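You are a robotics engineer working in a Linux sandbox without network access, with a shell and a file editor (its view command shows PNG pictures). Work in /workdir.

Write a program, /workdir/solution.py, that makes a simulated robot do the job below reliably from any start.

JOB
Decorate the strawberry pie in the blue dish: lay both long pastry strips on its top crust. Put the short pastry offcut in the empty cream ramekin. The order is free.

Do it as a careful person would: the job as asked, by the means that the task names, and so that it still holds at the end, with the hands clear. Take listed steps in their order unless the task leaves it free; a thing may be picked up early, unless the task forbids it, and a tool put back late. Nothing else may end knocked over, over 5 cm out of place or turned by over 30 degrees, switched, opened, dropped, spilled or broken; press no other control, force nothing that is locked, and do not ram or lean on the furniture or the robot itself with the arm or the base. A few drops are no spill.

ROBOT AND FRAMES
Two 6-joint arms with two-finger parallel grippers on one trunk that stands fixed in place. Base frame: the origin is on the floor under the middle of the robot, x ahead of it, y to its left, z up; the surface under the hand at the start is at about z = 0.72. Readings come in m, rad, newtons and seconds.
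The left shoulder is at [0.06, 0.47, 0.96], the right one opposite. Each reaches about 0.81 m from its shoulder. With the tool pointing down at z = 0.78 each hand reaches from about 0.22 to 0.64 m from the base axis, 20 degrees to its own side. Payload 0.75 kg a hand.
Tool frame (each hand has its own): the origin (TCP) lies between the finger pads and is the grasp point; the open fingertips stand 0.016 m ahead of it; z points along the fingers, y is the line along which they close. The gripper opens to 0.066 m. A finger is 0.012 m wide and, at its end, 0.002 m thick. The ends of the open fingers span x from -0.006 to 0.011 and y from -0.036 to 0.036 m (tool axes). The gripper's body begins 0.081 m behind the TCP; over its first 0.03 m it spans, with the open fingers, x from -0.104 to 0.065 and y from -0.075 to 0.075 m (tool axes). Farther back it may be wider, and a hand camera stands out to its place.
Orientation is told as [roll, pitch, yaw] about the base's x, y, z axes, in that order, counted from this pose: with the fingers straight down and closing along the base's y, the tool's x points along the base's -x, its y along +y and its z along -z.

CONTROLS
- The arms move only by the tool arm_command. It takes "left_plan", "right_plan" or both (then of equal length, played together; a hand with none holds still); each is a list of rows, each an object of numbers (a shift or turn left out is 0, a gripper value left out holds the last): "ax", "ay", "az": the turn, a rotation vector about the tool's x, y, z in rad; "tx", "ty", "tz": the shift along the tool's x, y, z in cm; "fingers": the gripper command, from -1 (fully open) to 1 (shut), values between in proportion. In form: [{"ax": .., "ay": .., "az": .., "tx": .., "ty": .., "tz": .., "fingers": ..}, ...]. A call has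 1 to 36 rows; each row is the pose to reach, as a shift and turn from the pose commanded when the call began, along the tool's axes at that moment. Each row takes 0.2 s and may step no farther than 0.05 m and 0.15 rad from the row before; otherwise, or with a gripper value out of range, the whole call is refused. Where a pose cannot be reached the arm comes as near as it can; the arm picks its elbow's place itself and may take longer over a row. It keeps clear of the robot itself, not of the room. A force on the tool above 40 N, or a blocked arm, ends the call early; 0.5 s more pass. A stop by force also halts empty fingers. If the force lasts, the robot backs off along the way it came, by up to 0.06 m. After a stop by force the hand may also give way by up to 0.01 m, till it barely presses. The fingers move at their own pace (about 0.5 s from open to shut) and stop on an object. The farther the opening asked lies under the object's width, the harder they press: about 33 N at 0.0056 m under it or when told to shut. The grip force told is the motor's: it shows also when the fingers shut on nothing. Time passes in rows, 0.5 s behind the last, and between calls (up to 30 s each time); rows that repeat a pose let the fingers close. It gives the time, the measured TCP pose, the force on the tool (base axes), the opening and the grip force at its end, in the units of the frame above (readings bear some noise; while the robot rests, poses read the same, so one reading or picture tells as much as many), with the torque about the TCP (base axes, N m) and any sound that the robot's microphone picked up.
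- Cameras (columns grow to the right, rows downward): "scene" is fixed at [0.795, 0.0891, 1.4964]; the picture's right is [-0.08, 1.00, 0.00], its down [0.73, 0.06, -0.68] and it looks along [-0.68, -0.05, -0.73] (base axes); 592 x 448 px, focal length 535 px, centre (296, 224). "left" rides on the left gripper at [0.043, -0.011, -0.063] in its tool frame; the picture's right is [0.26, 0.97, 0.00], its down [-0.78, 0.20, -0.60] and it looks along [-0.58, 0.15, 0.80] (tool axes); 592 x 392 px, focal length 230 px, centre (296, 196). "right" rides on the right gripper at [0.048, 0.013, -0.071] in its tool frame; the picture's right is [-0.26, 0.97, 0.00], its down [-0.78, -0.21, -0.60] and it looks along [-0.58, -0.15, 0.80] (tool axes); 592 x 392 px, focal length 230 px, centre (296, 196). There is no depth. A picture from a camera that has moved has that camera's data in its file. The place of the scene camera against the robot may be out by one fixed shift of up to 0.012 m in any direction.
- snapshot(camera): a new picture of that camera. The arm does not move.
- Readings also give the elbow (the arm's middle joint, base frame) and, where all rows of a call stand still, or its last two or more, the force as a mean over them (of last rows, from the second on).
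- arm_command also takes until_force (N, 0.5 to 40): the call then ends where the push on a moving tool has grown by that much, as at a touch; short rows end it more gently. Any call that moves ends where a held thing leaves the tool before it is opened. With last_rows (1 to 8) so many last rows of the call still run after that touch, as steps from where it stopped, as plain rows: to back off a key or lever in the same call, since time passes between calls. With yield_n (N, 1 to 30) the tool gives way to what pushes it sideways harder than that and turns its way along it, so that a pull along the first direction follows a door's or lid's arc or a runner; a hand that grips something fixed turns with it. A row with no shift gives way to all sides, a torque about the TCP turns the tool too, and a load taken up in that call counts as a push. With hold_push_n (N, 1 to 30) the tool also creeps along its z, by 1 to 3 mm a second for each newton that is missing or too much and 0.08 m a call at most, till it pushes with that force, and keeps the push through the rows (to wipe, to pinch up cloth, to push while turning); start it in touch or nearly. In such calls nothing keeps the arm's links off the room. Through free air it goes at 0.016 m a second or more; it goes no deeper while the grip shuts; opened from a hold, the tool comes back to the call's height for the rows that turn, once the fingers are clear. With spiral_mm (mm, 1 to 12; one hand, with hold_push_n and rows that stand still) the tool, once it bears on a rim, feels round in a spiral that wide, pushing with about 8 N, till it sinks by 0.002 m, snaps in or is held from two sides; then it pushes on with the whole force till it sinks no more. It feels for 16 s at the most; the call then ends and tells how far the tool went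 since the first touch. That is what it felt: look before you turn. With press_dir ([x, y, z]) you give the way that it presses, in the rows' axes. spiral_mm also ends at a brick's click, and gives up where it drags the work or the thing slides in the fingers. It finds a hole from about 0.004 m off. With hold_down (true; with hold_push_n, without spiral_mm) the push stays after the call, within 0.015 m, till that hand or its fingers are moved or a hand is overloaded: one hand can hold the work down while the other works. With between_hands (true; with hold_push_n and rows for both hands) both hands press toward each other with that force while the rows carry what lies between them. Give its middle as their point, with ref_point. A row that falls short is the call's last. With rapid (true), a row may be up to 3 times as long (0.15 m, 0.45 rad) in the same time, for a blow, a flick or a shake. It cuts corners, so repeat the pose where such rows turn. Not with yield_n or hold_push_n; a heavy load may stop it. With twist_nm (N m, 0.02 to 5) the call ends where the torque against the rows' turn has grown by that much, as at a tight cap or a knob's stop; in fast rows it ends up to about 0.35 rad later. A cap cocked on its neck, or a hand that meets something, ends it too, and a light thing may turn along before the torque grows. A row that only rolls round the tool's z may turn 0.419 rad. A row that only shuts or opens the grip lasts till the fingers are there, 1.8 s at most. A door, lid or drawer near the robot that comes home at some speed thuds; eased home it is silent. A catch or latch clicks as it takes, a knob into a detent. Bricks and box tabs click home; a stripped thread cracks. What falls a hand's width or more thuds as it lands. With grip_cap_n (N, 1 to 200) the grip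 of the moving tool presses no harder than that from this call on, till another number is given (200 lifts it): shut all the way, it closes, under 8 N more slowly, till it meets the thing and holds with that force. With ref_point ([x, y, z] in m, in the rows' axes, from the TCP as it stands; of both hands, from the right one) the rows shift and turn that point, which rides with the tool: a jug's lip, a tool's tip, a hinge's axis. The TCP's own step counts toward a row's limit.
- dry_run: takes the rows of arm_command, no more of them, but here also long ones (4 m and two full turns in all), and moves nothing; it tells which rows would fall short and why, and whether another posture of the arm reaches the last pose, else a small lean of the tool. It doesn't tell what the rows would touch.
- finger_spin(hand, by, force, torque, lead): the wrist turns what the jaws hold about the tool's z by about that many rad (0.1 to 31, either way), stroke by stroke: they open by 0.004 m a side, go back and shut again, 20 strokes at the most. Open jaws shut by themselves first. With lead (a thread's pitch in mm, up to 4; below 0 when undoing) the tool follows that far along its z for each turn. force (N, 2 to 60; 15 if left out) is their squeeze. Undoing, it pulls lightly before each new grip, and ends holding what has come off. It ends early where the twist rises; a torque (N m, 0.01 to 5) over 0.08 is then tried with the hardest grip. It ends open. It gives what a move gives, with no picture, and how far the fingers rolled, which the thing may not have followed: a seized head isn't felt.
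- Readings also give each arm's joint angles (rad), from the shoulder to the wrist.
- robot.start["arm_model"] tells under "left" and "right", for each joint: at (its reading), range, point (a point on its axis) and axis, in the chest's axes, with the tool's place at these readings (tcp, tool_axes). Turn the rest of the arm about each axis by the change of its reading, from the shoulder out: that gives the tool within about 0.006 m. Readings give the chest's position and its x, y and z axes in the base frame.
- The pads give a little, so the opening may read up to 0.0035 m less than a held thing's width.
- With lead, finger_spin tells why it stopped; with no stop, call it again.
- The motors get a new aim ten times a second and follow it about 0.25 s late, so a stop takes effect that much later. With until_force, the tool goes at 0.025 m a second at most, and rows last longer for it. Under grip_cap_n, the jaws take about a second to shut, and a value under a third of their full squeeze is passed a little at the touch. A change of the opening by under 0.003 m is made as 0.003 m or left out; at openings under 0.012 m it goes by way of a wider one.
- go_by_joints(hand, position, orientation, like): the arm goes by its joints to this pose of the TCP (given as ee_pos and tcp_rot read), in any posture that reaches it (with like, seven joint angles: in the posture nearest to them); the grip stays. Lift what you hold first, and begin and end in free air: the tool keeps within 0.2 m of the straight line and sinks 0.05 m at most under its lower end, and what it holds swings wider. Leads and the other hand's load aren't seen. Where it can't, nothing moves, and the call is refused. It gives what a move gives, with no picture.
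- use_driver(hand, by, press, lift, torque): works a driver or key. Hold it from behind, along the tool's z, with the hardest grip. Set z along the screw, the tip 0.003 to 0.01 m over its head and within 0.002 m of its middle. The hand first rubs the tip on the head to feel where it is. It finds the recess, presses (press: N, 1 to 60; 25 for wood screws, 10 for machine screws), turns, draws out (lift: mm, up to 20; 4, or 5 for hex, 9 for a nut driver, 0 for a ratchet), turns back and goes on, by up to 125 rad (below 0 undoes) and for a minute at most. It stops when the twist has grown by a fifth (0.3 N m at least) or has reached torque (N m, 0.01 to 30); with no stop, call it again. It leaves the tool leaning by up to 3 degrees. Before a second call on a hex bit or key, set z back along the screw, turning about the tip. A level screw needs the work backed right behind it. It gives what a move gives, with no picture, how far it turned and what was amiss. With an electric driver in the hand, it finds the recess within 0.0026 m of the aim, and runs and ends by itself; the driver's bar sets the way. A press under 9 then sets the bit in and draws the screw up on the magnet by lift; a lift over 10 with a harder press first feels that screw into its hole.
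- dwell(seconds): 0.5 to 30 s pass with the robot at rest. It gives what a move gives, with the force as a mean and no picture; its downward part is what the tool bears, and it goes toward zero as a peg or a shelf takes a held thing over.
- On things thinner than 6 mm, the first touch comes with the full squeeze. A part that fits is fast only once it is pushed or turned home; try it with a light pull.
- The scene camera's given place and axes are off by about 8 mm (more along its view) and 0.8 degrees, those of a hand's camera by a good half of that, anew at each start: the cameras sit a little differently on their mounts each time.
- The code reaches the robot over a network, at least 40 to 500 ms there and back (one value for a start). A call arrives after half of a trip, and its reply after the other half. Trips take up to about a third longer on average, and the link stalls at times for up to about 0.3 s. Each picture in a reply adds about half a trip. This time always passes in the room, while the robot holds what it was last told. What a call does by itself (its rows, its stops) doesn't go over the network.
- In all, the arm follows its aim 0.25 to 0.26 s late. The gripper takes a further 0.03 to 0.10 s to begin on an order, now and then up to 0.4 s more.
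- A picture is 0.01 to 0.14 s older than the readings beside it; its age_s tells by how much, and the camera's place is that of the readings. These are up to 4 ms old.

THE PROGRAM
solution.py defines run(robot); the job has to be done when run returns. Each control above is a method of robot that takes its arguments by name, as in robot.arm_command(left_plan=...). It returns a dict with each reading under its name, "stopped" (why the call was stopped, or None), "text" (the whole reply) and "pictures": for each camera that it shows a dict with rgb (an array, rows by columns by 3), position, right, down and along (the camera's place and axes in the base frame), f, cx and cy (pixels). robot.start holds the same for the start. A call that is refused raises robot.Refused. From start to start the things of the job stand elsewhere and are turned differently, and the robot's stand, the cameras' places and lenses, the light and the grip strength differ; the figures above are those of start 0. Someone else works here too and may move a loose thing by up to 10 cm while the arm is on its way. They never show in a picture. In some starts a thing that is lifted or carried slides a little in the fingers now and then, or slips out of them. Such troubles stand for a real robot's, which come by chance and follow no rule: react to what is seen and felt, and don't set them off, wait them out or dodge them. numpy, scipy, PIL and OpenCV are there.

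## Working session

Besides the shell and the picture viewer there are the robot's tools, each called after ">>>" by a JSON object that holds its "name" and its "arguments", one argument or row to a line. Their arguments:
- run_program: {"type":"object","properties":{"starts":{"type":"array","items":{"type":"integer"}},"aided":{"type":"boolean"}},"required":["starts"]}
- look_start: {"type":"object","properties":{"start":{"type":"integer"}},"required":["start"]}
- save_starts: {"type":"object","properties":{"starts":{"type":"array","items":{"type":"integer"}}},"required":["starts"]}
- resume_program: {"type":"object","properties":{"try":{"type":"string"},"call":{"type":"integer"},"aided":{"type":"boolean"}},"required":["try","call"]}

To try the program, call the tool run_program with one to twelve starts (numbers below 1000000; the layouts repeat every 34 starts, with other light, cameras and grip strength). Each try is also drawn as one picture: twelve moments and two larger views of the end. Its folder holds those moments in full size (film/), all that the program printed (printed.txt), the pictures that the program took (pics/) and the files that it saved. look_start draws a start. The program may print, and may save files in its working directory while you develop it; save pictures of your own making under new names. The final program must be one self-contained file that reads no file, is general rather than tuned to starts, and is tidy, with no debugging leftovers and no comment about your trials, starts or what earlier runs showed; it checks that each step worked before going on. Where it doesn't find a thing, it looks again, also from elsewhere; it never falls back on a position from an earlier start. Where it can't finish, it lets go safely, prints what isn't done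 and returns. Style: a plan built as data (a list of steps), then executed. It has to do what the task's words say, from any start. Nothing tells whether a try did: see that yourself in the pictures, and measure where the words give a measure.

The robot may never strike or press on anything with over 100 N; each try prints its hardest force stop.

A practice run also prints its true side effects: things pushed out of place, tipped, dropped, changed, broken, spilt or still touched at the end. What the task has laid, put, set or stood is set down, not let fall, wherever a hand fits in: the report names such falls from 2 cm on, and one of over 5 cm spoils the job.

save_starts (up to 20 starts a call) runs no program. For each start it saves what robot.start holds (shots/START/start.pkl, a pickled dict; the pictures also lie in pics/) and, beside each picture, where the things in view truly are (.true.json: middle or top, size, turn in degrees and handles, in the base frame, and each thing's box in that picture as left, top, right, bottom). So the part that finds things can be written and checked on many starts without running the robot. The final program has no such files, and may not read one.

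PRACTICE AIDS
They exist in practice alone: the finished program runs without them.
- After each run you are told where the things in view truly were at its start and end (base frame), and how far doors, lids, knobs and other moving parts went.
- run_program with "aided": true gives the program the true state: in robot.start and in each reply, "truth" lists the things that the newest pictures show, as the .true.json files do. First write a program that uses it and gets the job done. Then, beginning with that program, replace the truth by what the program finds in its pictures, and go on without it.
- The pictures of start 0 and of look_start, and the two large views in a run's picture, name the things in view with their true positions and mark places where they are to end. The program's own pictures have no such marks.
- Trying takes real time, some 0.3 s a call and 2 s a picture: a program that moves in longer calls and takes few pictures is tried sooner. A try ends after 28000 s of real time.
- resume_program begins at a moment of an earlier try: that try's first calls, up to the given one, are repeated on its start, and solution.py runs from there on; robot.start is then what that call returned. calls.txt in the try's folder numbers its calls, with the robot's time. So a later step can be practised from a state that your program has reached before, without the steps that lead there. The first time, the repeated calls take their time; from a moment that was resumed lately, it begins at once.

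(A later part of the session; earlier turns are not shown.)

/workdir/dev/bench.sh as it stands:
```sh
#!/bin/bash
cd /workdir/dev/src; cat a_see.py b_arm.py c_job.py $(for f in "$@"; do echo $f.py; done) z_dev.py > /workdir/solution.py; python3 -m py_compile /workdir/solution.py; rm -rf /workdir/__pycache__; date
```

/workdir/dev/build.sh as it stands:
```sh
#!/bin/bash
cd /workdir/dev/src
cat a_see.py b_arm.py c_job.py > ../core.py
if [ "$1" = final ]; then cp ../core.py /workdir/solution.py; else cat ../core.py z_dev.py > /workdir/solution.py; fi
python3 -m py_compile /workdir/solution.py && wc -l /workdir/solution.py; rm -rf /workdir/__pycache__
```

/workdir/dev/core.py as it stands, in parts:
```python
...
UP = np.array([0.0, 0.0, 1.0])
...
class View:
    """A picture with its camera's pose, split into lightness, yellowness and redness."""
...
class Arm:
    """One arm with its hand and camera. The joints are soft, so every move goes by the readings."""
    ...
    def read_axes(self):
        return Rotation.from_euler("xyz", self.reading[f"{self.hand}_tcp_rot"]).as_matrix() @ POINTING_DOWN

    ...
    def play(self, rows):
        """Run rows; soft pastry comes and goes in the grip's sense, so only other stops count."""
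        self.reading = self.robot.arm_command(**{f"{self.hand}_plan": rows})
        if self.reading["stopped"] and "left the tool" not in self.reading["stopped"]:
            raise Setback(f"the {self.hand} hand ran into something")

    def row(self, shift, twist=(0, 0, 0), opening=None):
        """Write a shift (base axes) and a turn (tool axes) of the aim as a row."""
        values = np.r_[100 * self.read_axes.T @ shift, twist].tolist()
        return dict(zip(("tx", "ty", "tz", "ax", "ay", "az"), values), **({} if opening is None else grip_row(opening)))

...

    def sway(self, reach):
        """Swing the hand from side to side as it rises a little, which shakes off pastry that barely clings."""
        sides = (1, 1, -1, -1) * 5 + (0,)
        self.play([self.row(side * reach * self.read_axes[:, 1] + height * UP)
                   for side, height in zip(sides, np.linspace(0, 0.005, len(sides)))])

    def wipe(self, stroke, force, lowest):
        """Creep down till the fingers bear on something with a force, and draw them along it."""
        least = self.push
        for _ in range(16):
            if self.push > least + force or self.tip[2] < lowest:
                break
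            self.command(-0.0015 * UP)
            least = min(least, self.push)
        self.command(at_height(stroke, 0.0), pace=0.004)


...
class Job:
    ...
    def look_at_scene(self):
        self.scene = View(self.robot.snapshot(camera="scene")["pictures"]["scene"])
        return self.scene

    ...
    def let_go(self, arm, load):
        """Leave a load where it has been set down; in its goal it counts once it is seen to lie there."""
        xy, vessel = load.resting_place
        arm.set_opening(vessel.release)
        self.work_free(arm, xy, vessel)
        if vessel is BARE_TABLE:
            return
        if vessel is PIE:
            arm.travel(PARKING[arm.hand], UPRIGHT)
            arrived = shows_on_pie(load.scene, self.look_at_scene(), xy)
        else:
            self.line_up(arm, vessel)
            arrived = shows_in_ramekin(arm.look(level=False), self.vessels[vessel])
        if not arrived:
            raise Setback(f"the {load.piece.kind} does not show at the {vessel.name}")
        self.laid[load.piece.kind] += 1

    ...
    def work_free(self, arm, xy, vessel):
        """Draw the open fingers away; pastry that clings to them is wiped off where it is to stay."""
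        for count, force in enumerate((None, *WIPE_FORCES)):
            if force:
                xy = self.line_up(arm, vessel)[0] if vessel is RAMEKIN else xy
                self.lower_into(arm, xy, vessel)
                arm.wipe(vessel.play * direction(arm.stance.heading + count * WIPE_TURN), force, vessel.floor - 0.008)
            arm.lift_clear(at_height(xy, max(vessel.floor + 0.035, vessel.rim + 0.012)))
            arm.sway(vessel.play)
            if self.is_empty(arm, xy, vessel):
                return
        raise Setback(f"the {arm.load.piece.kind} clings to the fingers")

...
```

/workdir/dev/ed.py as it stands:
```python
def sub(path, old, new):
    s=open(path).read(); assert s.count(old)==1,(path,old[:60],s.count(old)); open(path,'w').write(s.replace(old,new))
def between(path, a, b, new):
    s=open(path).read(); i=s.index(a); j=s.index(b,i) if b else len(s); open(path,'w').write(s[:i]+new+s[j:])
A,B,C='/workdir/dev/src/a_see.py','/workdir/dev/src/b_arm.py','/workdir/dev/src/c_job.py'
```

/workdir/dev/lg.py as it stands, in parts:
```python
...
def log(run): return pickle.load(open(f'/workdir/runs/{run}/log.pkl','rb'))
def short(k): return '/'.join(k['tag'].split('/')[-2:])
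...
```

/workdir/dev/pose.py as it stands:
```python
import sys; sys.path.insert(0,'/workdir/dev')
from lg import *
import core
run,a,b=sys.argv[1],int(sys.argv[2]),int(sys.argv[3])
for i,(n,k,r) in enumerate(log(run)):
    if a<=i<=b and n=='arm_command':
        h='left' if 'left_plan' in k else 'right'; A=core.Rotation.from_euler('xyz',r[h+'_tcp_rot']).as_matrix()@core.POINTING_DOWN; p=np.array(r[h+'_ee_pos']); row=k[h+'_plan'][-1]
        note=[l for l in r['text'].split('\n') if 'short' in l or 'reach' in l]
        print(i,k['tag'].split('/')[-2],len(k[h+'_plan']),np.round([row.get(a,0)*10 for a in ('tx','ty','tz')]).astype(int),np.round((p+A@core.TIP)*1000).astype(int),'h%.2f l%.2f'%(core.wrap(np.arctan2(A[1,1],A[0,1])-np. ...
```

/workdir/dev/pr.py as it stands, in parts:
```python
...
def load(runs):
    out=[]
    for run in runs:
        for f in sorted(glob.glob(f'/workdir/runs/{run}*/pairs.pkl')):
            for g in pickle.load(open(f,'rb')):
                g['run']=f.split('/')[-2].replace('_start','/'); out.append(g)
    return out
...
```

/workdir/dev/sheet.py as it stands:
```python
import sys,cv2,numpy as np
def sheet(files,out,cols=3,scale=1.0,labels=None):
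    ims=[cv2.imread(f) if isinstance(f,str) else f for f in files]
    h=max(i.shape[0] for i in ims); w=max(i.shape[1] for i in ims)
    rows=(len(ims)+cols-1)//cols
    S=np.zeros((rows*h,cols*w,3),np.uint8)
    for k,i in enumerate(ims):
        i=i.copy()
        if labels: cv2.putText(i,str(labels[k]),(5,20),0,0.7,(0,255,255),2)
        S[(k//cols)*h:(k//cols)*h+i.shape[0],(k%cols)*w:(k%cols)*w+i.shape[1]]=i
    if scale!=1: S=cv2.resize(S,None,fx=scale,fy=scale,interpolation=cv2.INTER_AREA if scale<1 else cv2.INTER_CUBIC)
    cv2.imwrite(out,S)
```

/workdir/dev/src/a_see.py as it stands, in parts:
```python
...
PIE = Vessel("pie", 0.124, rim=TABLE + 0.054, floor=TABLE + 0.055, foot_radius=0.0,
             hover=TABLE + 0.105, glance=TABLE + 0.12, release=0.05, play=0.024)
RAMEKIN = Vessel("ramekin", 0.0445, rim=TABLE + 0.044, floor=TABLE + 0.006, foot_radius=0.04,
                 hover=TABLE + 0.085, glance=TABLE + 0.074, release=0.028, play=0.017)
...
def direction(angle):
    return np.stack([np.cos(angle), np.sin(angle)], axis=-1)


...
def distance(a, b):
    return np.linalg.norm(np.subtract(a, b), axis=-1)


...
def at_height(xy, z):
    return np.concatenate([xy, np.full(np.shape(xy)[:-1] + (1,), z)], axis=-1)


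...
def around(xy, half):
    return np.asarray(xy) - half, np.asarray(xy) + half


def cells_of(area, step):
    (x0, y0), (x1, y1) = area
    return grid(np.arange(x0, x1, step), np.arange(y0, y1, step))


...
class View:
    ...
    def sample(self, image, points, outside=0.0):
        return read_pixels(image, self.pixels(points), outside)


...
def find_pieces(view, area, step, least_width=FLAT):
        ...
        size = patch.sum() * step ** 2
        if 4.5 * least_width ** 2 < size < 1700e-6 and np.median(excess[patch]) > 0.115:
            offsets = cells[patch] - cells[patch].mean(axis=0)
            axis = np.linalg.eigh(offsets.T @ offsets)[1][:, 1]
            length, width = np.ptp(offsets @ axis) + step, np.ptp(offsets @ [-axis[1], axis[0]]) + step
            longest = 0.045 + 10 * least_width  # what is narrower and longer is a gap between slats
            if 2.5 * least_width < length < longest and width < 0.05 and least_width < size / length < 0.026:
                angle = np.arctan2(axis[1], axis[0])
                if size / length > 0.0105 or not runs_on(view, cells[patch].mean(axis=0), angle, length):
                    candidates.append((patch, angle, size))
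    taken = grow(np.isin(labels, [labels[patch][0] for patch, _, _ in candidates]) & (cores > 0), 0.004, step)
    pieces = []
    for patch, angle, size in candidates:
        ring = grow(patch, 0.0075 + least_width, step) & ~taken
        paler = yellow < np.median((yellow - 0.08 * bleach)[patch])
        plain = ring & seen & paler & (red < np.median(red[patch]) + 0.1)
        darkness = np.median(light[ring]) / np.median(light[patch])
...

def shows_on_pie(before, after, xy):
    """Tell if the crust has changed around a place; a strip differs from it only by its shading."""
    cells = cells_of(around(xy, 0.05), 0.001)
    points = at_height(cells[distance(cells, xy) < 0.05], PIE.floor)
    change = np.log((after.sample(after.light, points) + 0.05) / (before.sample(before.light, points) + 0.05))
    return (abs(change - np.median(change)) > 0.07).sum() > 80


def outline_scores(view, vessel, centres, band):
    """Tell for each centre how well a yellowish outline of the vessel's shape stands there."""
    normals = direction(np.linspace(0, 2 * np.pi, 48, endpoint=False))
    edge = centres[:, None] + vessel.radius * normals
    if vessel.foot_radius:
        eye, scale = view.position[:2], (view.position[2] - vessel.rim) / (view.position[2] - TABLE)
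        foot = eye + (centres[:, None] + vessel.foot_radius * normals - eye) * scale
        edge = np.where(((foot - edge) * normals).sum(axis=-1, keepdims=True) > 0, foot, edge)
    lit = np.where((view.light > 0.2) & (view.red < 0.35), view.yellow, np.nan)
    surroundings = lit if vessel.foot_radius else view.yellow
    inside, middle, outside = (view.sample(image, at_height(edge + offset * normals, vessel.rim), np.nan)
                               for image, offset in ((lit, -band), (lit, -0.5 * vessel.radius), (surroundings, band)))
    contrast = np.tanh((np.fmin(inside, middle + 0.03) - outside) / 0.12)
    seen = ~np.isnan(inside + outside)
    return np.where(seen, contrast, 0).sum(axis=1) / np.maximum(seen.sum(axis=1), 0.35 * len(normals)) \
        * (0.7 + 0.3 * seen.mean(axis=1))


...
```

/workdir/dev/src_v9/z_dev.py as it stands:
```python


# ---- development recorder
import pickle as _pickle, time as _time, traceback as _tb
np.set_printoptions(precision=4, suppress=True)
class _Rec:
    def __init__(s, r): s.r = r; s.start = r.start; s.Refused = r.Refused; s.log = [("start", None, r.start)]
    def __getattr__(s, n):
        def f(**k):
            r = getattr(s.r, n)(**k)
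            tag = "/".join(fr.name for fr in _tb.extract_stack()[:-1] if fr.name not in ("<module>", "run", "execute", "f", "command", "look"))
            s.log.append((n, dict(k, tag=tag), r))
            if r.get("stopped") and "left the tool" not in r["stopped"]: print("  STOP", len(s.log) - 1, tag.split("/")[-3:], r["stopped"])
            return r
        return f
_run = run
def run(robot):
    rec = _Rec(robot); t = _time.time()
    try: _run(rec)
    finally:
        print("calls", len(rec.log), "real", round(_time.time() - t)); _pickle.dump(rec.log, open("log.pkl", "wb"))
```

View /workdir/dev/view/a.png

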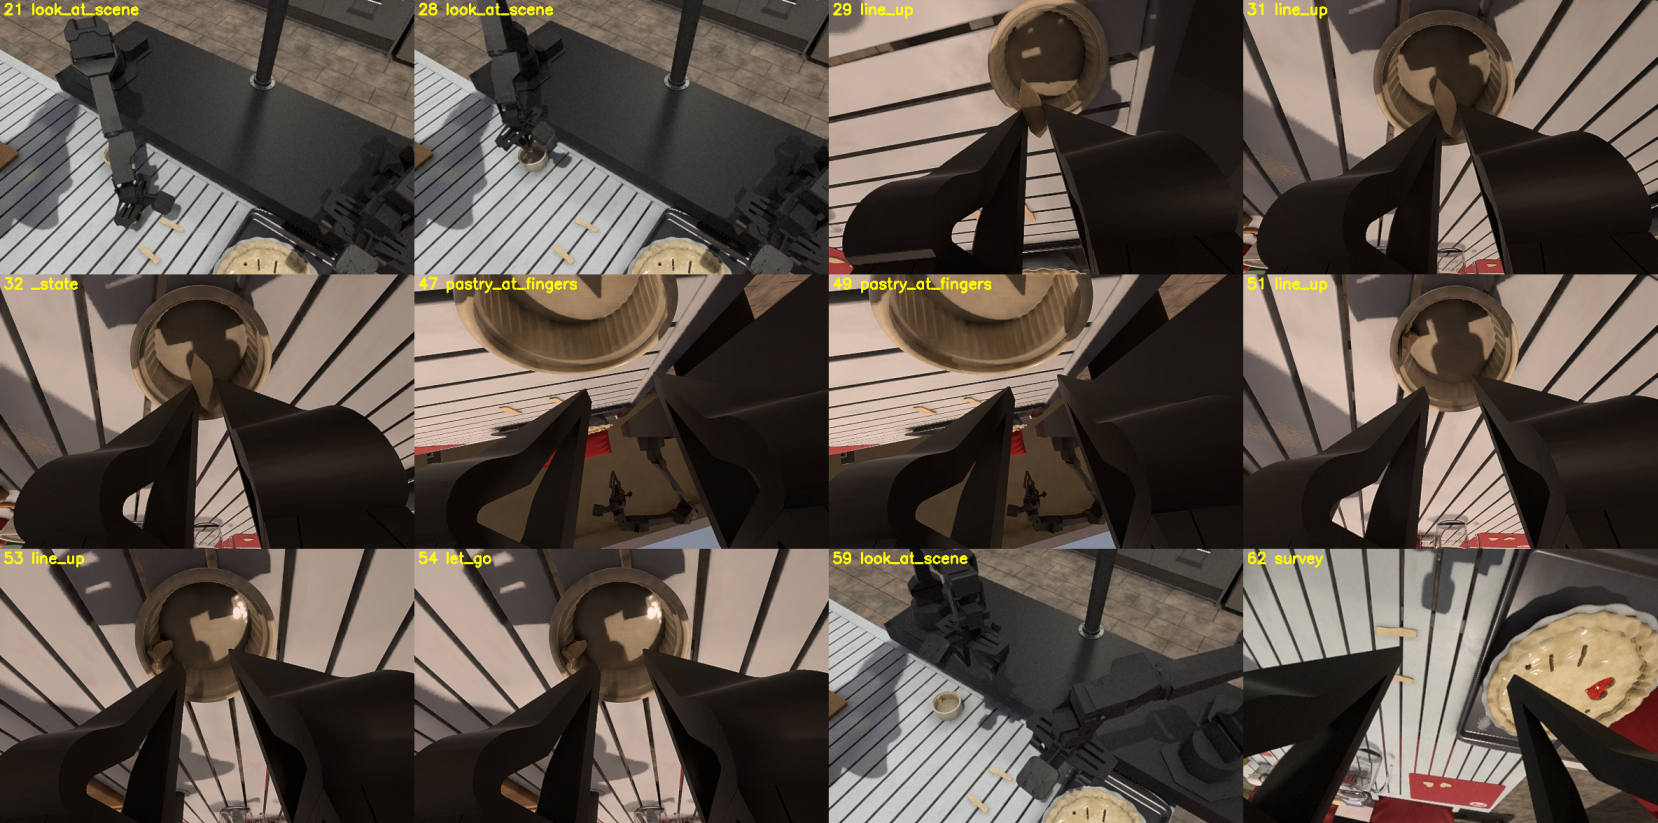

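```bash
cd /workdir; sed -i 's|size / length > 0.0105 or|size / length > 0.009 or|' dev/src/a_see.py; python3 - <<'E'
import sys,glob; sys.path.insert(0,'dev')
from lg import *
L=log('074_start223')
for i,(n,k,r) in enumerate(L[:47]):
    T={t['name']:t for t in r.get('truth',[])}
    if i>36 and 'pastry offcut' in T and 'ramekin' in T: print(i,short(k),np.round(np.array(T['pastry offcut']['centre'])-T['ramekin']['centre'],3),T['pastry offcut']['top_z'])
print(T['ramekin']); print(T['pastry offcut'])
out=[]
for f in sorted(glob.glob('runs/06[5-9]*/log.pkl')+glob.glob('runs/07*/log.pkl')):
    run=f.split('/')[-2]; L=log(run); last=None; rel=[]
    for i,(n,k,r) in enumerate(L):
        T={t['name']:t for t in r.get('truth',[])}
        if 'pastry offcut' in T and 'ramekin' in T:
            d=np.array(T['pastry offcut']['centre'])-T['ramekin']['centre']; last=(np.hypot(*d[:2]),T['pastry offcut']['centre'][2],T['pastry offcut']['top_z'])
            if k and 'lay_in_goal' in k['tag'] and last[0]<0.05 and ('lift_clear' in k['tag'] or 'sway' in k['tag']): rel.append(('s' if 'sway' in k['tag'] else 'l',round(last[1]*1000)))
    if last and last[0]<0.06:
        pre=[a for j,a in enumerate(rel) if j+1<len(rel) and rel[j+1][0]=='s' and a[0]=='l']
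        out.append(f"{run[:3]}/{run[9:]}:{last[0]*1000:.0f},{last[1]*1000:.0f}"+(f" before sway {[a[1] for a in pre]}" if pre and pre[0][1]>736 else ''))
print('; '.join(out))
E
```

```text
37 lower/play [-0.004 -0.004 -0.005] 0.74
38 lower/play [-0.003 -0.002 -0.008] 0.737
39 set_opening/play [ 0.    -0.008 -0.012] 0.736
40 move/play [-0.002 -0.018  0.009] 0.767
41 move/play [ 0.002 -0.014  0.016] 0.776
42 sway/play [ 0.    -0.035  0.001] 0.761
43 move/play [ 0.    -0.035  0.001] 0.761
44 move/play [ 0.    -0.035  0.001] 0.761
45 move/play [ 0.    -0.035  0.001] 0.761
46 set_opening/play [ 0.    -0.035  0.001] 0.761
{'name': 'ramekin', 'centre': [0.268, -0.244, 0.743], 'size': [0.09, 0.088, 0.046], 'yaw': 15.0, 'tilt': 0, 'foot_top_z': [0.72, 0.766]}
{'name': 'pastry offcut', 'centre': [0.268, -0.279, 0.744], 'corners': [[0.275, -0.281, 0.735], [0.275, -0.277, 0.731], [0.26, -0.281, 0.757], [0.261, -0.282, 0.757]], 'top_z': 0.761}
065/26:34,742; 065/27:2,730; 065/32:4,730; 065/33:4,730; 065/36:18,730; 065/40:10,732; 065/42:16,731; 066/38:19,735; 066/42:29,730; 066/52:10,732; 066/76:5,730; 067/106:14,732; 067/119:7,732; 067/120:14,730; 067/140:21,730; 067/142:6,732; 067/154:9,731; 068/147:5,731; 068/149:16,731; 068/160:0,730; 068/161:4,730; 068/162:3,730; 068/163:4,730; 068/164:4,730; 068/165:13,731; 068/166:9,730; 068/167:0,730; 068/168:4,730; 068/169:10,732; 070/115:22,730; 070/120:7,732; 070/174:18,732; 070/204:6,730; 070/208:13,731; 070/209:2,730; 070/210:34,748 before sway [765]; 071/106:12,737 before sway [737]; 071/140:17,731; 071/153:20,732 before sway [769, 774, 772, 773, 775, 732]; 071/210:20,734 before sway [762]; 074/212:4,730; 074/213:4,730; 074/215:25,730 before sway [752, 730, 730]; 074/216:1,730; 074/217:20,739 before sway [767]; 074/218:8,730; 074/219:2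,730; 074/221:17,732 before sway [763]; 074/222:3,731; 074/223:35,744 before sway [759, 744, 744]; 074/224:1,730
```

```bash
cd /workdir; dev/build.sh >/dev/null; python3 - <<'E'
import sys; sys.path.insert(0,'dev')
from lg import *
from core import *
L=log('074_start223')
a,b=View(L[95][2]['pictures']['scene']),View(L[132][2]['pictures']['scene'])
print([(t['name'],t['centre']) for t in L[132][2]['truth'] if 'strip' in t['name']])
print(np.array(L[125][2]['left_ee_pos']))
sheet([a.rgb[...,::-1],b.rgb[...,::-1]],'dev/view/a.png',2,1.3,['95','132'])
E
python3 dev/pose.py 074_start223 109 125 | cut -c1-80 | tail -12
```

```text
[('pastry strip', [0.349, 0.028, 0.722]), ('pastry strip', [0.438, 0.343, 0.777])]
[0.4104 0.2898 0.8543]
114 set_down 5 [-14   0  21] [425 335 816] h-1.22 l0.06 R389 [-10   5   4]  
115 set_down 5 [-2 -3 25] [429 329 793] h-1.22 l0.07 R389 [2 0 5]  
116 lower 1 [ 3 -3  7] [425 330 786] h-1.22 l0.06 R385 [3 0 6]  
117 lower 1 [ 1 -1  3] [423 329 782] h-1.22 l0.06 R384 [-1  0  2]  
118 set_opening 2 [0 0 0] [421 330 781] h-1.22 l0.05 R384 [-8  3  3]  
119 move 3 [ -2   2 -29] [416 332 796] h-1.22 l0.04 R390 [-2  1 -8]  
120 move 2 [ -4   5 -14] [424 331 811] h-1.22 l0.04 R394 [ 4 -2 -7]  
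121 sway 21 [ 0  0 -5] [426 329 828] h-1.22 l0.06 R393 [-12   4   2]  
122 move 1 [  2  -2 -12] [422 332 833] h-1.22 l0.04 R399 [-7  2 -4]  
123 move 11 [-32 -27  -2] [408 280 846] h-1.93 l0.82 R406 [-12   1   2]  
124 move 1 [ 4 -2  4] [407 281 841] h-1.93 l0.83 R406 [-5  0  3]  
125 set_opening 2 [0 0 0] [407 281 841] h-1.93 l0.84 R407 [-4  0  4]  
```

View /workdir/dev/view/a.png

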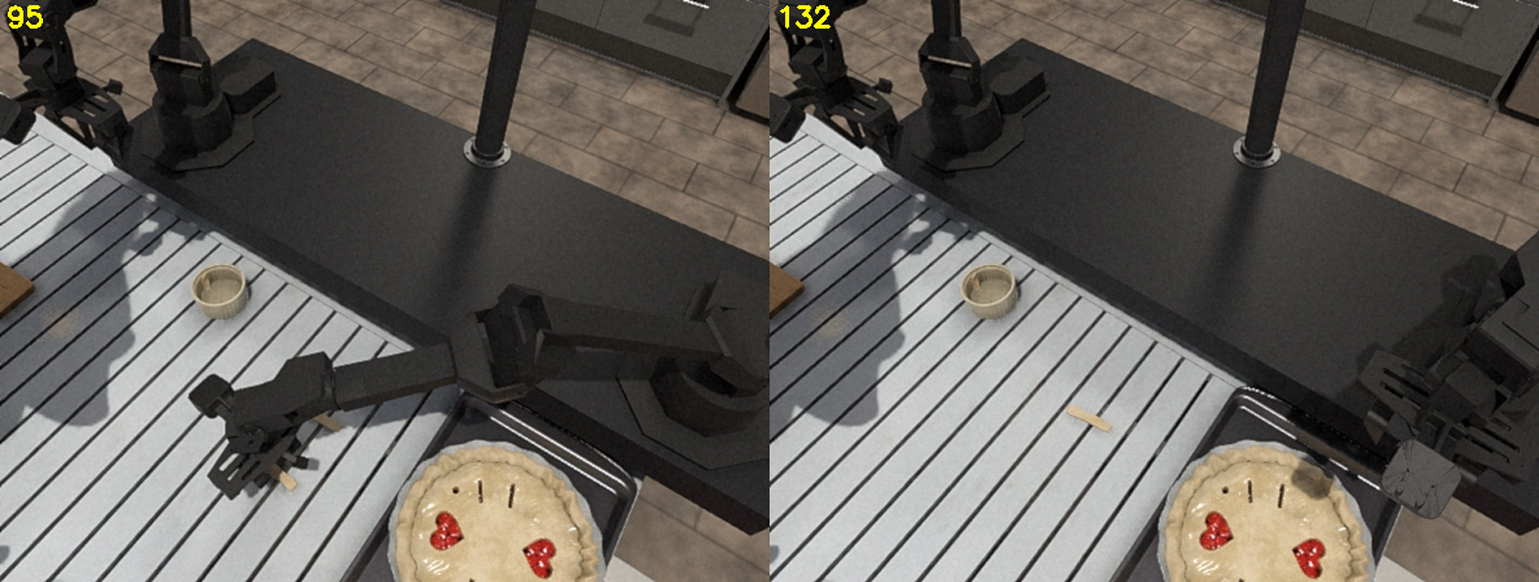

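```bash
cd /workdir; python3 - <<'E'
import sys; sys.path.insert(0,'dev')
from ed import *
between(A,'def shows_on_pie(','def outline_scores(','''def crust_is_bare(before, after, xy):
    """Tell if the crust around a place is in view and unchanged; a strip differs from it only by its shading."""
    cells = cells_of(around(xy, 0.05), 0.001)
    points = at_height(cells[distance(cells, xy) < 0.05], PIE.floor)
    now, then = (view.sample(view.light, points, np.nan) + 0.05 for view in (after, before))
    change = np.log(now / then)[~np.isnan(now)]
    return len(change) > 0.75 * len(points) and (abs(change - np.median(change)) > 0.07).sum() < 80


''')
sub(C,'arrived = shows_on_pie(load.scene, self.look_at_scene(), xy)','arrived = not crust_is_bare(load.scene, self.look_at_scene(), xy)')
between(B,'    def sway(self','    def wipe(self','''    def sway(self, reach):
        """Swing the hand to and fro as it rises a little, which shakes off pastry that barely clings."""
        sides = (1, 1, -1, -1) * 5 + (0,)
        self.play([self.row(at_height(side * reach, height))
                   for side, height in zip(sides, np.linspace(0, 0.005, len(sides)))])

''')
sub(C,'''            arm.sway(vessel.play)
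''','''            sideways = vessel is not RAMEKIN  # or a pad would press the pastry flat against the wall
            arm.sway(vessel.play * direction(arm.stance.heading + sideways * np.pi / 2))
''')
E
cat > dev/src/y4.py <<'E'


def run(robot):
    robot.start["pictures"] = robot.snapshot(camera="right")["pictures"]
    arm = Arm(robot, "right")
    y = arm.read_axes[:, 1]; heading = np.arctan2(y[1], y[0]) - np.pi / 2
    def show():
        T = {t["name"]: t for t in robot.snapshot(camera="right")["truth"]}
        print(np.array(T["pastry offcut"]["centre"]) - T["ramekin"]["centre"], T["ramekin"]["centre"])
    show()
    for _ in range(2):
        arm.sway(0.017 * direction(heading)); show()
E
dev/bench.sh y4; python3 - <<'E'
import sys; sys.path.insert(0,'/workdir/dev')
from lg import *
for run in ('074_start215','074_start223','074_start221','071_start210','070_start210'):
    print(run,[i for i,(n,k,r) in enumerate(log(run)) if k and 'sway' in k['tag'] and 'right_plan' in k])
E
```

```text
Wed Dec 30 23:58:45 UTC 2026
074_start215 [49]
074_start223 [42]
074_start221 [252]
071_start210 [242]
070_start210 [237]
```

>>> {"name": "resume_program", "arguments": {
  "try": "074_start223",
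  "call": 41,
  "aided": true
}}

```text
start 223: the program ran to its end; ended at 64 s after 6 calls; force stops 0; side effects: offcut is still touched; picture: runs/075_start223/film.png
truly, at the start (base frame, m): pastry offcut middle [0.379, -0.07, 0.722]; ramekin middle [0.268, -0.244, 0.743], turned 15.0 degrees; pastry strip middle [0.349, 0.028, 0.722]; strawberry pie middle [0.372, 0.337, 0.753]; pastry strip middle [0.449, 0.035, 0.722]; pie dish middle [0.372, 0.334, 0.751], turned 0.0 degrees; baking sheet middle [0.39, 0.33, 0.729], turned 0.0 degrees
truly, at the end (base frame, m): pastry offcut middle [0.277, -0.276, 0.752]; ramekin middle [0.268, -0.244, 0.743], turned 15.0 degrees; pastry strip middle [0.349, 0.028, 0.722]; strawberry pie middle [0.372, 0.337, 0.753]; pastry strip middle [0.449, 0.035, 0.722]; pie dish middle [0.372, 0.334, 0.751], turned 0.0 degrees; baking sheet middle [0.39, 0.33, 0.729], turned 0.0 degrees
[ 0.001 -0.028  0.015] [0.268, -0.244, 0.743]
[ 0.009 -0.032  0.01 ] [0.268, -0.244, 0.743]
[ 0.009 -0.032  0.009] [0.268, -0.244, 0.743]
calls 7 real 25
```

>>> {"name": "resume_program", "arguments": {
  "try": "074_start215",
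  "call": 48,
  "aided": true
}}

```text
start 215: the program ran to its end; ended at 70 s after 6 calls; force stops 0; side effects: none; picture: runs/076_start215/film.png
truly, at the start (base frame, m): pastry offcut middle [0.379, -0.07, 0.722]; ramekin middle [0.256, -0.147, 0.743], turned -174.0 degrees; pastry strip middle [0.349, 0.028, 0.722]; strawberry pie middle [0.372, 0.337, 0.753]; pastry strip middle [0.449, 0.035, 0.722]; pie dish middle [0.372, 0.334, 0.751], turned 0.0 degrees; baking sheet middle [0.39, 0.33, 0.729], turned 0.0 degrees
truly, at the end (base frame, m): pastry offcut middle [0.332, -0.117, 0.73]; ramekin middle [0.351, -0.133, 0.743], turned -172.0 degrees; pastry strip middle [0.349, 0.028, 0.722]; strawberry pie middle [0.372, 0.337, 0.753]; pastry strip middle [0.449, 0.035, 0.722]; pie dish middle [0.372, 0.334, 0.751], turned 0.0 degrees; baking sheet middle [0.39, 0.33, 0.729], turned 0.0 degrees
[-0.019  0.016 -0.013] [0.351, -0.133, 0.743]
[-0.019  0.016 -0.013] [0.351, -0.133, 0.743]
[-0.019  0.016 -0.013] [0.351, -0.133, 0.743]
calls 7 real 12
```

```bash
cd /workdir; python3 - <<'E'
import sys; sys.path.insert(0,'dev')
from ed import *
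between(B,'    def sway(self','    def wipe(self','''    def sway(self, reach):
        """Swing the hand from side to side as it rises a little, which shakes off pastry that barely clings."""
        sides = (1, 1, -1, -1) * 5 + (0,)
        self.play([self.row(side * reach * self.read_axes[:, 1] + height * UP)
                   for side, height in zip(sides, np.linspace(0, 0.005, len(sides)))])

''')
sub(C,'''            sideways = vessel is not RAMEKIN  # or a pad would press the pastry flat against the wall
            arm.sway(vessel.play * direction(arm.stance.heading + sideways * np.pi / 2))
''','''            arm.sway(vessel.play)
''')
E
dev/build.sh > /dev/null; awk 'length>120' dev/core.py; dev/bench.sh probe
```

```text
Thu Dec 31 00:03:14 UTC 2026
```

>>> {"name": "run_program", "arguments": {
  "starts": [220,225,226,227,228,229,230,231,232,233,234,235],
  "aided": true
}}

```text
start 220: the program ran to its end; ended at 264 s after 213 calls; force stops 0; side effects: none; picture: runs/077_start220/film.png
truly, at the start (base frame, m): pastry offcut middle [0.379, -0.02, 0.722]; ramekin middle [0.237, -0.075, 0.743], turned 63.0 degrees; pastry strip middle [0.349, 0.078, 0.722]; strawberry pie middle [0.372, 0.387, 0.753]; pastry strip middle [0.449, 0.085, 0.722]; pie dish middle [0.372, 0.384, 0.751], turned 0.0 degrees; baking sheet middle [0.39, 0.38, 0.729], turned 0.0 degrees
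truly, at the end (base frame, m): pastry offcut middle [0.234, -0.075, 0.73]; ramekin middle [0.237, -0.077, 0.743], turned 62.0 degrees; pastry strip middle [0.338, 0.367, 0.782]; strawberry pie middle [0.372, 0.387, 0.753]; pastry strip middle [0.421, 0.398, 0.778]; pie dish middle [0.372, 0.384, 0.751], turned 0.0 degrees; baking sheet middle [0.39, 0.38, 0.729], turned 0.0 degrees; spatula middle [0.803, -0.184, 0.827], turned -164.0 degrees; glass measuring jug middle [0.807, -0.197, 0.779], turned -58.0 degrees; mixing spoon middle [0.85, -0.192, 0.821], turned 115.0 degrees; glass measuring jug middle [0.8, 0.0, 0.779], turned -90.0 degrees
o38R 15.1 >11.3 >r H36 f37:0 Setback: the right hand does not reach [ 0.1  -0.18  0.73].
s45L 16.7 >12.4 >p H50 f62^7:0 ok
s35L 12.6 >9.4! >5.7 >p H41 f56^13:0 ok
Not done: 1 of 1 offcut(s) not seen to lie at the ramekin.
calls 214 real 489

start 225: the program ran to its end; ended at 171 s after 157 calls; force stops 0; side effects: none; picture: runs/077_start225/film.png
truly, at the start (base frame, m): pastry offcut middle [0.379, -0.07, 0.722]; ramekin middle [0.352, -0.236, 0.743], turned -68.0 degrees; pastry strip middle [0.349, 0.028, 0.722]; strawberry pie middle [0.372, 0.337, 0.753]; pastry strip middle [0.449, 0.035, 0.722]; pie dish middle [0.372, 0.334, 0.751], turned 0.0 degrees; baking sheet middle [0.39, 0.33, 0.729], turned 0.0 degrees
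truly, at the end (base frame, m): pastry offcut middle [0.351, -0.238, 0.73]; ramekin middle [0.352, -0.236, 0.743], turned -68.0 degrees; pastry strip middle [0.34, 0.322, 0.781]; strawberry pie middle [0.372, 0.337, 0.753]; pastry strip middle [0.427, 0.351, 0.777]; pie dish middle [0.372, 0.334, 0.751], turned 0.0 degrees; baking sheet middle [0.39, 0.33, 0.729], turned 0.0 degrees
o35R 14.3 >10.7 >r H37 f37:0 ok
s43L 17.1 >12.8! >11.6 >p H50 f62^7:0 ok
s32L 13.6 >10.2 >p H41 f56^13:0 ok
calls 158 real 365

start 226: the program ran to its end; ended at 335 s after 306 calls; force stops 0; side effects: none; picture: runs/077_start226/film.png
truly, at the start (base frame, m): pastry offcut middle [0.379, 0.03, 0.722]; ramekin middle [0.345, -0.177, 0.743], turned 41.0 degrees; pastry strip middle [0.349, 0.128, 0.722]; strawberry pie middle [0.372, 0.437, 0.753]; pastry strip middle [0.449, 0.135, 0.722]; pie dish middle [0.372, 0.434, 0.751], turned 0.0 degrees; baking sheet middle [0.39, 0.43, 0.729], turned 0.0 degrees
truly, at the end (base frame, m): pastry offcut middle [0.356, -0.186, 0.733]; ramekin middle [0.345, -0.177, 0.743], turned 41.0 degrees; pastry strip middle [0.408, 0.447, 0.781]; strawberry pie middle [0.372, 0.437, 0.753]; pastry strip middle [0.397, 0.397, 0.782]; pie dish middle [0.372, 0.434, 0.751], turned 0.0 degrees; baking sheet middle [0.39, 0.43, 0.729], turned 0.0 degrees
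o37R l4 14.3 >10.3 >r H37 f37:0 ok
s34L 13.4 >10.0 >p H42 f57^13:0 ok
s44L 16.8 >12.6 gone:0 Setback: the strip did not come up.
s44L 9.6 >5.6! >4.6! >3.8 >p H63 H62:157 w H54:202 w H56:226 w f67^28:295 w f68^24:0 ok
calls 307 real 961

start 227: the program ran to its end; ended at 239 s after 167 calls; force stops 0; side effects: none; picture: runs/077_start227/film.png
truly, at the start (base frame, m): pastry offcut middle [0.379, -0.07, 0.722]; ramekin middle [0.325, -0.147, 0.743], turned 121.0 degrees; pastry strip middle [0.349, 0.028, 0.722]; strawberry pie middle [0.372, 0.337, 0.753]; pastry strip middle [0.449, 0.035, 0.722]; pie dish middle [0.372, 0.334, 0.751], turned 0.0 degrees; baking sheet middle [0.39, 0.33, 0.729], turned 0.0 degrees
truly, at the end (base frame, m): pastry offcut middle [0.326, -0.15, 0.73]; ramekin middle [0.325, -0.147, 0.743], turned 121.0 degrees; pastry strip middle [0.345, 0.316, 0.784]; strawberry pie middle [0.372, 0.337, 0.753]; pastry strip middle [0.412, 0.344, 0.78]; pie dish middle [0.372, 0.334, 0.751], turned 0.0 degrees; baking sheet middle [0.39, 0.33, 0.729], turned 0.0 degrees
o38R 14.6 >10.9 >r H36 f36:0 ok
s45L 17.1 >12.8! >7.8 >p H54 f53^12:0 ok
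s34L 13.6 >10.1! >5.1 >p H40 f52^17:0 ok
calls 168 real 463

start 228: the program ran to its end; ended at 200 s after 176 calls; force stops 0; side effects: none; picture: runs/077_start228/film.png
truly, at the start (base frame, m): pastry offcut middle [0.379, -0.07, 0.722]; ramekin middle [0.256, -0.161, 0.743], turned -23.0 degrees; pastry strip middle [0.349, 0.028, 0.722]; strawberry pie middle [0.372, 0.337, 0.753]; pastry strip middle [0.449, 0.035, 0.722]; pie dish middle [0.372, 0.334, 0.751], turned 0.0 degrees; baking sheet middle [0.39, 0.33, 0.729], turned 0.0 degrees
truly, at the end (base frame, m): pastry offcut middle [0.235, -0.279, 0.732]; ramekin middle [0.241, -0.256, 0.743], turned -22.0 degrees; pastry strip middle [0.339, 0.32, 0.784]; strawberry pie middle [0.372, 0.337, 0.753]; pastry strip middle [0.414, 0.341, 0.78]; pie dish middle [0.372, 0.334, 0.751], turned 0.0 degrees; baking sheet middle [0.39, 0.33, 0.729], turned 0.0 degrees
o37R 15.2 >11.4! >10.4 >r H33 gone:0 ok
s44L 16.3 >12.2 >p H51 f52^14:0 ok
s35L 12.8 >9.6! >6.1! >5.1 >p H41 f54^17:0 ok
calls 177 real 491

start 229: the program ran to its end; ended at 205 s after 183 calls; force stops 0; side effects: none; picture: runs/077_start229/film.png
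truly, at the start (base frame, m): pastry offcut middle [0.379, 0.03, 0.722]; ramekin middle [0.341, -0.152, 0.743], turned -81.0 degrees; pastry strip middle [0.349, 0.128, 0.722]; strawberry pie middle [0.372, 0.437, 0.753]; pastry strip middle [0.449, 0.135, 0.722]; pie dish middle [0.372, 0.434, 0.751], turned 0.0 degrees; baking sheet middle [0.39, 0.43, 0.729], turned 0.0 degrees
truly, at the end (base frame, m): pastry offcut middle [0.343, -0.232, 0.73]; ramekin middle [0.346, -0.23, 0.743], turned -81.0 degrees; pastry strip middle [0.322, 0.408, 0.779]; strawberry pie middle [0.372, 0.437, 0.753]; pastry strip middle [0.409, 0.449, 0.778]; pie dish middle [0.372, 0.434, 0.751], turned 0.0 degrees; baking sheet middle [0.39, 0.43, 0.729], turned 0.0 degrees
o38R l4 14.4 >10.4 >r H37 f37:0 ok
s45L 16.4 >12.3! >11.0 >p H51 f60^7:0 ok
s35L 13.2 >9.9! >7.5! >5.0! >p H43 f55^15:0 ok
calls 184 real 496

start 230: the program ran to its end; ended at 221 s after 177 calls; force stops 0; side effects: none; picture: runs/077_start230/film.png
truly, at the start (base frame, m): pastry offcut middle [0.379, 0.03, 0.722]; ramekin middle [0.378, -0.146, 0.743], turned -64.0 degrees; pastry strip middle [0.349, 0.128, 0.722]; strawberry pie middle [0.372, 0.437, 0.753]; pastry strip middle [0.449, 0.135, 0.722]; pie dish middle [0.372, 0.434, 0.751], turned 0.0 degrees; baking sheet middle [0.39, 0.43, 0.729], turned 0.0 degrees
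truly, at the end (base frame, m): pastry offcut middle [0.377, -0.147, 0.73]; ramekin middle [0.378, -0.146, 0.743], turned -64.0 degrees; pastry strip middle [0.349, 0.404, 0.782]; strawberry pie middle [0.372, 0.437, 0.753]; pastry strip middle [0.436, 0.438, 0.78]; pie dish middle [0.372, 0.434, 0.751], turned 0.0 degrees; baking sheet middle [0.39, 0.43, 0.729], turned 0.0 degrees
o39R l4 14.6 >10.6 >r H36 f37:4 ok
s46L 16.4 >12.2! >7.2 >p H51 f61^13:0 ok
s36L 13.3 >9.9! >6.9 >p H40 f53^15:0 ok
calls 178 real 526

start 231: the program ran to its end; ended at 295 s after 233 calls; force stops 0; side effects: none; picture: runs/077_start231/film.png
truly, at the start (base frame, m): pastry offcut middle [0.379, -0.07, 0.722]; ramekin middle [0.274, -0.216, 0.743], turned -7.0 degrees; pastry strip middle [0.349, 0.028, 0.722]; strawberry pie middle [0.372, 0.337, 0.753]; pastry strip middle [0.449, 0.035, 0.722]; pie dish middle [0.372, 0.334, 0.751], turned 0.0 degrees; baking sheet middle [0.39, 0.33, 0.729], turned 0.0 degrees
truly, at the end (base frame, m): pastry offcut middle [0.261, -0.185, 0.759]; ramekin middle [0.274, -0.217, 0.743], turned -7.0 degrees; pastry strip middle [0.33, 0.32, 0.782]; strawberry pie middle [0.372, 0.337, 0.753]; pastry strip middle [0.431, 0.353, 0.776]; pie dish middle [0.372, 0.334, 0.751], turned 0.0 degrees; baking sheet middle [0.39, 0.33, 0.729], turned 0.0 degrees; spatula middle [0.803, -0.234, 0.827], turned -164.0 degrees; glass measuring jug middle [0.807, -0.247, 0.779], turned -58.0 degrees; glass measuring jug middle [0.8, -0.05, 0.779], turned -90.0 degrees; mixing spoon middle [0.85, -0.242, 0.821], turned 115.0 degrees
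o39R 13.8 >10.3! >9.3 >r H38 f31:0 Setback: the offcut does not show at the ramekin.
s46L 17.1 >12.8! >11.8 >p H53 f76^5:0 ok
s36L 10.6 >7.8! >4.7! >4.3 >p H44 f60^16:0 ok
Not done: 1 of 1 offcut(s) not seen to lie at the ramekin.
calls 234 real 603

start 232: the program ran to its end; ended at 188 s after 149 calls; force stops 0; side effects: none; picture: runs/077_start232/film.png
truly, at the start (base frame, m): pastry offcut middle [0.379, -0.07, 0.722]; ramekin middle [0.294, -0.16, 0.743], turned -142.0 degrees; pastry strip middle [0.349, 0.028, 0.722]; strawberry pie middle [0.372, 0.337, 0.753]; pastry strip middle [0.449, 0.035, 0.722]; pie dish middle [0.372, 0.334, 0.751], turned 0.0 degrees; baking sheet middle [0.39, 0.33, 0.729], turned 0.0 degrees
truly, at the end (base frame, m): pastry offcut middle [0.303, -0.164, 0.731]; ramekin middle [0.294, -0.16, 0.743], turned -142.0 degrees; pastry strip middle [0.34, 0.309, 0.782]; strawberry pie middle [0.372, 0.337, 0.753]; pastry strip middle [0.412, 0.34, 0.779]; pie dish middle [0.372, 0.334, 0.751], turned 0.0 degrees; baking sheet middle [0.39, 0.33, 0.729], turned 0.0 degrees
o38R 15.1 >11.2 >r H35 f40:0 ok
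s45L 17.0 >12.7 >p H51 f56^10:0 ok
s35L 13.8 >10.3 >p H39 f53^14:0 ok
calls 150 real 357

start 233: the program ran to its end; ended at 179 s after 163 calls; force stops 0; side effects: none; picture: runs/077_start233/film.png
truly, at the start (base frame, m): pastry offcut middle [0.379, -0.07, 0.722]; ramekin middle [0.293, -0.187, 0.743], turned -151.0 degrees; pastry strip middle [0.349, 0.028, 0.722]; strawberry pie middle [0.372, 0.337, 0.753]; pastry strip middle [0.449, 0.035, 0.722]; pie dish middle [0.372, 0.334, 0.751], turned 0.0 degrees; baking sheet middle [0.39, 0.33, 0.729], turned 0.0 degrees
truly, at the end (base frame, m): pastry offcut middle [0.276, -0.126, 0.73]; ramekin middle [0.275, -0.12, 0.743], turned -151.0 degrees; pastry strip middle [0.342, 0.316, 0.78]; strawberry pie middle [0.372, 0.337, 0.753]; pastry strip middle [0.447, 0.345, 0.778]; pie dish middle [0.372, 0.334, 0.751], turned 0.0 degrees; baking sheet middle [0.39, 0.33, 0.729], turned 0.0 degrees
o37R 15.0 >11.2 >r H36 f35:0 ok
s44L 17.2 >12.9! >11.9! >10.9 >p H50 f50^11:0 ok
s34L 13.5 >10.1 >p H40 f57^15:0 ok
calls 164 real 385

start 234: the program ran to its end; ended at 253 s after 228 calls; force stops 0; side effects: none; picture: runs/077_start234/film.png
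truly, at the start (base frame, m): pastry offcut middle [0.379, -0.07, 0.722]; ramekin middle [0.242, -0.174, 0.743], turned -41.0 degrees; pastry strip middle [0.349, 0.028, 0.722]; strawberry pie middle [0.372, 0.337, 0.753]; pastry strip middle [0.449, 0.035, 0.722]; pie dish middle [0.372, 0.334, 0.751], turned 0.0 degrees; baking sheet middle [0.39, 0.33, 0.729], turned 0.0 degrees
truly, at the end (base frame, m): pastry offcut middle [0.242, -0.175, 0.731]; ramekin middle [0.242, -0.175, 0.743], turned -42.0 degrees; pastry strip middle [0.339, 0.314, 0.782]; strawberry pie middle [0.372, 0.337, 0.753]; pastry strip middle [0.39, 0.339, 0.779]; pie dish middle [0.372, 0.334, 0.751], turned 0.0 degrees; baking sheet middle [0.39, 0.33, 0.729], turned 0.0 degrees
o38R 14.5 >10.8! >9.1! >5.3 >r H39 f38:0 ok
s45L 16.8 >12.6 gone:97 >p gone gone:0 Setback: the strip does not show at the pie.
s35L 13.2 >9.8 >p H39 f51^14:0 ok
s45L 12.7 >8.3 >p H54 f51^14:0 ok
calls 229 real 464

start 235: the program ran to its end; ended at 198 s after 165 calls; force stops 0; side effects: none; picture: runs/077_start235/film.png
truly, at the start (base frame, m): pastry offcut middle [0.379, -0.02, 0.722]; ramekin middle [0.313, -0.121, 0.743], turned -2.0 degrees; pastry strip middle [0.349, 0.078, 0.722]; strawberry pie middle [0.372, 0.387, 0.753]; pastry strip middle [0.449, 0.085, 0.722]; pie dish middle [0.372, 0.384, 0.751], turned 0.0 degrees; baking sheet middle [0.39, 0.38, 0.729], turned 0.0 degrees
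truly, at the end (base frame, m): pastry offcut middle [0.31, -0.122, 0.73]; ramekin middle [0.308, -0.12, 0.743], turned -2.0 degrees; pastry strip middle [0.335, 0.367, 0.782]; strawberry pie middle [0.372, 0.387, 0.753]; pastry strip middle [0.411, 0.393, 0.779]; pie dish middle [0.372, 0.384, 0.751], turned 0.0 degrees; baking sheet middle [0.39, 0.38, 0.729], turned 0.0 degrees
o38R 14.3 >10.7! >8.3 >r H35 f36:0 ok
s45L 16.1 >12.0 >p H52 f58^12:0 ok
s35L 13.1 >9.8 >p H39 f55^14:0 ok
calls 166 real 406
```

```bash
cd /workdir; cat > dev/cling.py <<'E'
import sys,glob; sys.path.insert(0,'/workdir/dev')
from lg import *
import core
tot=0
for f in sorted(sum([glob.glob(f'/workdir/runs/{a}/log.pkl') for a in sys.argv[1:]],[])):
    run=f.split('/')[-2]; L=log(run); ev=[]; on=False; lift=False
    for i,(n,k,r) in enumerate(L):
        if not k or 'truth' not in r: continue
        T={t['name']:t for t in r['truth']}
        if 'pastry offcut' not in T or 'ramekin' not in T or 'work_free' not in k['tag']: continue
        d=np.array(T['pastry offcut']['centre'])-T['ramekin']['centre']; rr=np.hypot(*d[:2]); z=T['pastry offcut']['centre'][2]
        if 'right_plan' not in k and k.get('camera')!='right': continue
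        if 'lay_in_goal' not in k['tag'] and not ev: continue
        t=k['tag']; ph='S' if 'sway' in t else 'P' if 'pastry_at' in t else 'G' if 'is_empty' in t else 'W' if 'wipe' in t else 'D' if 'lower' in t else 'U' if 'line_up' in t else 'L'
        if rr>0.12: continue
        e=(ph,round(rr*1000),round(z*1000)-730)
        if ev and ev[-1][0]==ph: ev[-1]=e
        else: ev.append(e)
    if ev:
        tot+=1
        if max(e[2] for e in ev)>8: print(run[:3],run[9:],' '.join(f'{a}{b},{c}' for a,b,c in ev if a not in 'UD')[:230])
print(tot)
E
python3 dev/cling.py '0[4-7]*'
```

```text
062 14 L15,40 S16,51 G16,0
062 8 L10,48 S10,63 G11,63 W13,1 L5,45 S9,62 G7,70 W8,1 L19,44 S12,2 G12,2 L12,2 S12,2 G12,2 L12,2 S12,2 G12,2
064 6 L26,18 S26,2 G26,2
065 26 L14,29 S34,12 G34,12 P34,12 G34,12
065 36 L13,29 S26,15 G20,11 P20,10 G23,9 W21,-1 L18,0 S18,0 G18,0 P18,0 G18,0
065 42 L16,31 S16,1 G16,1 P16,1 G16,1 L16,1 S16,1 G16,1 P16,1 G16,1 L16,1 S16,1 G16,1 P16,1 G16,1
066 42 L14,37 S12,48 G29,0 P29,0 G29,0
066 47 L30,31 S32,36 G42,47
066 52 L15,47 S10,2 G10,2 P10,2
070 210 L30,35 S34,34 G34,34 P34,34 G34,18
071 153 L14,39 S15,53 G34,66 P34,66 G17,64 W16,2 L20,44 S23,54 G38,66 P38,65 G18,54 W15,0 L23,42 S23,46 G36,69 P36,68 G21,61 W13,2 L6,43 S6,48 G22,67 P22,66 G5,55 W13,0 L26,45 S27,54 G69,-7 P69,-7 G69,-7 L20,2 S20,2 G20,2 P20,2 G20,2
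071 210 L21,32 S20,4 G20,4 P20,4 G20,4
074 215 L32,22 S25,0 G25,0 P25,0 G25,0
074 217 L9,37 S9,52 G35,56 P34,56 G10,52 L12,44 S9,37 G34,56 P32,54 G10,52 W15,5 L24,41 S23,44 G44,53 P43,52 G39,52 W11,2 L20,9 S20,9 G20,9 P20,9 G20,9
074 221 L15,33 S17,2 G17,2 P17,2 G17,2
074 223 L14,29 S35,14 G35,14 P35,14 G35,14
077 231 L13,39 S7,34 G35,29 P35,29 G35,29
077 232 L16,29 S10,1 G10,1 P10,1 G10,1
81
```

```bash
cd /workdir; cat > dev/cling2.py <<'E'
import sys,glob; sys.path.insert(0,'/workdir/dev')
from lg import *
import core
out=[]
for f in sorted(sum([glob.glob(f'/workdir/runs/{a}/log.pkl') for a in sys.argv[1:]],[])):
    run=f.split('/')[-2]; L=log(run)
    def off(i):
        T={t['name']:t for t in L[i][2].get('truth',[])}; return T.get('pastry offcut')
    for i,(n,k,r) in enumerate(L):
        if k and 'right_plan' in k and 'lay_in_goal' in k['tag'] and 'set_opening' in k['tag'] and 'work_free' not in k['tag'] and off(i) and off(i-1) and off(i)['centre'][2]<0.76 and off(i)['centre'][0]<0.45 and core.distance(off(i)['centre'][:2],r['right_ee_pos'][:2])<0.04:
            j=i+1
            while j+1<len(L) and L[j+1][1] and 'sway' not in L[j+1][1]['tag'] and j<i+3: j+=1
            if not off(j): break
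            first=i-1
            while 'lower' in L[first][1]['tag']: first-=1
            c=np.array(off(i-1)['corners'])
            out.append((off(j)['centre'][2]>0.738,run,first,round(r['right_ee_pos'][2]*1000-16),round(off(i-1)['centre'][2]*1000),round(c[:,2].min()*1000),round(off(i-1)['top_z']*1000),round(off(i)['centre'][2]*1000),L[i-1][2]['right_gripper_width']*1000)); break
for o in out:
    if o[0]: print(o[1:])
R=np.array([o[3:] for o in out if not o[0]]); print(len(R)); print(np.percentile(R,[10,50,90],axis=0))
E
python3 dev/cling2.py '0[4-7]*'
```

```text
('045_start9', 27, 732, 735, 734, 738, 731, 9.799999999999999)
('049_start14', 34, 734, 736, 731, 741, 732, 10.6)
('049_start2', 29, 731, 731, 730, 734, 730, 10.9)
('049_start7', 35, 732, 733, 731, 736, 731, 11.0)
('062_start14', 44, 732, 736, 734, 739, 732, 8.6)
('062_start8', 156, 732, 735, 728, 743, 735, 3.8)
('065_start26', 31, 732, 730, 729, 733, 730, 11.1)
('065_start36', 39, 733, 733, 731, 736, 731, 10.4)
('065_start42', 38, 733, 735, 730, 740, 732, 8.200000000000001)
('066_start42', 31, 732, 733, 728, 738, 732, 10.9)
('074_start215', 39, 731, 732, 731, 735, 730, 10.6)
('074_start223', 32, 734, 735, 732, 737, 731, 11.2)
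('077_start231', 39, 733, 733, 729, 737, 731, 8.5)
('077_start232', 31, 732, 733, 731, 735, 731, 10.9)
58
[[731.   731.   728.   733.7  730.     7.14]
 [732.   734.   731.   738.   730.    10.5 ]
 [733.3  736.   734.   741.   732.    11.  ]]
```

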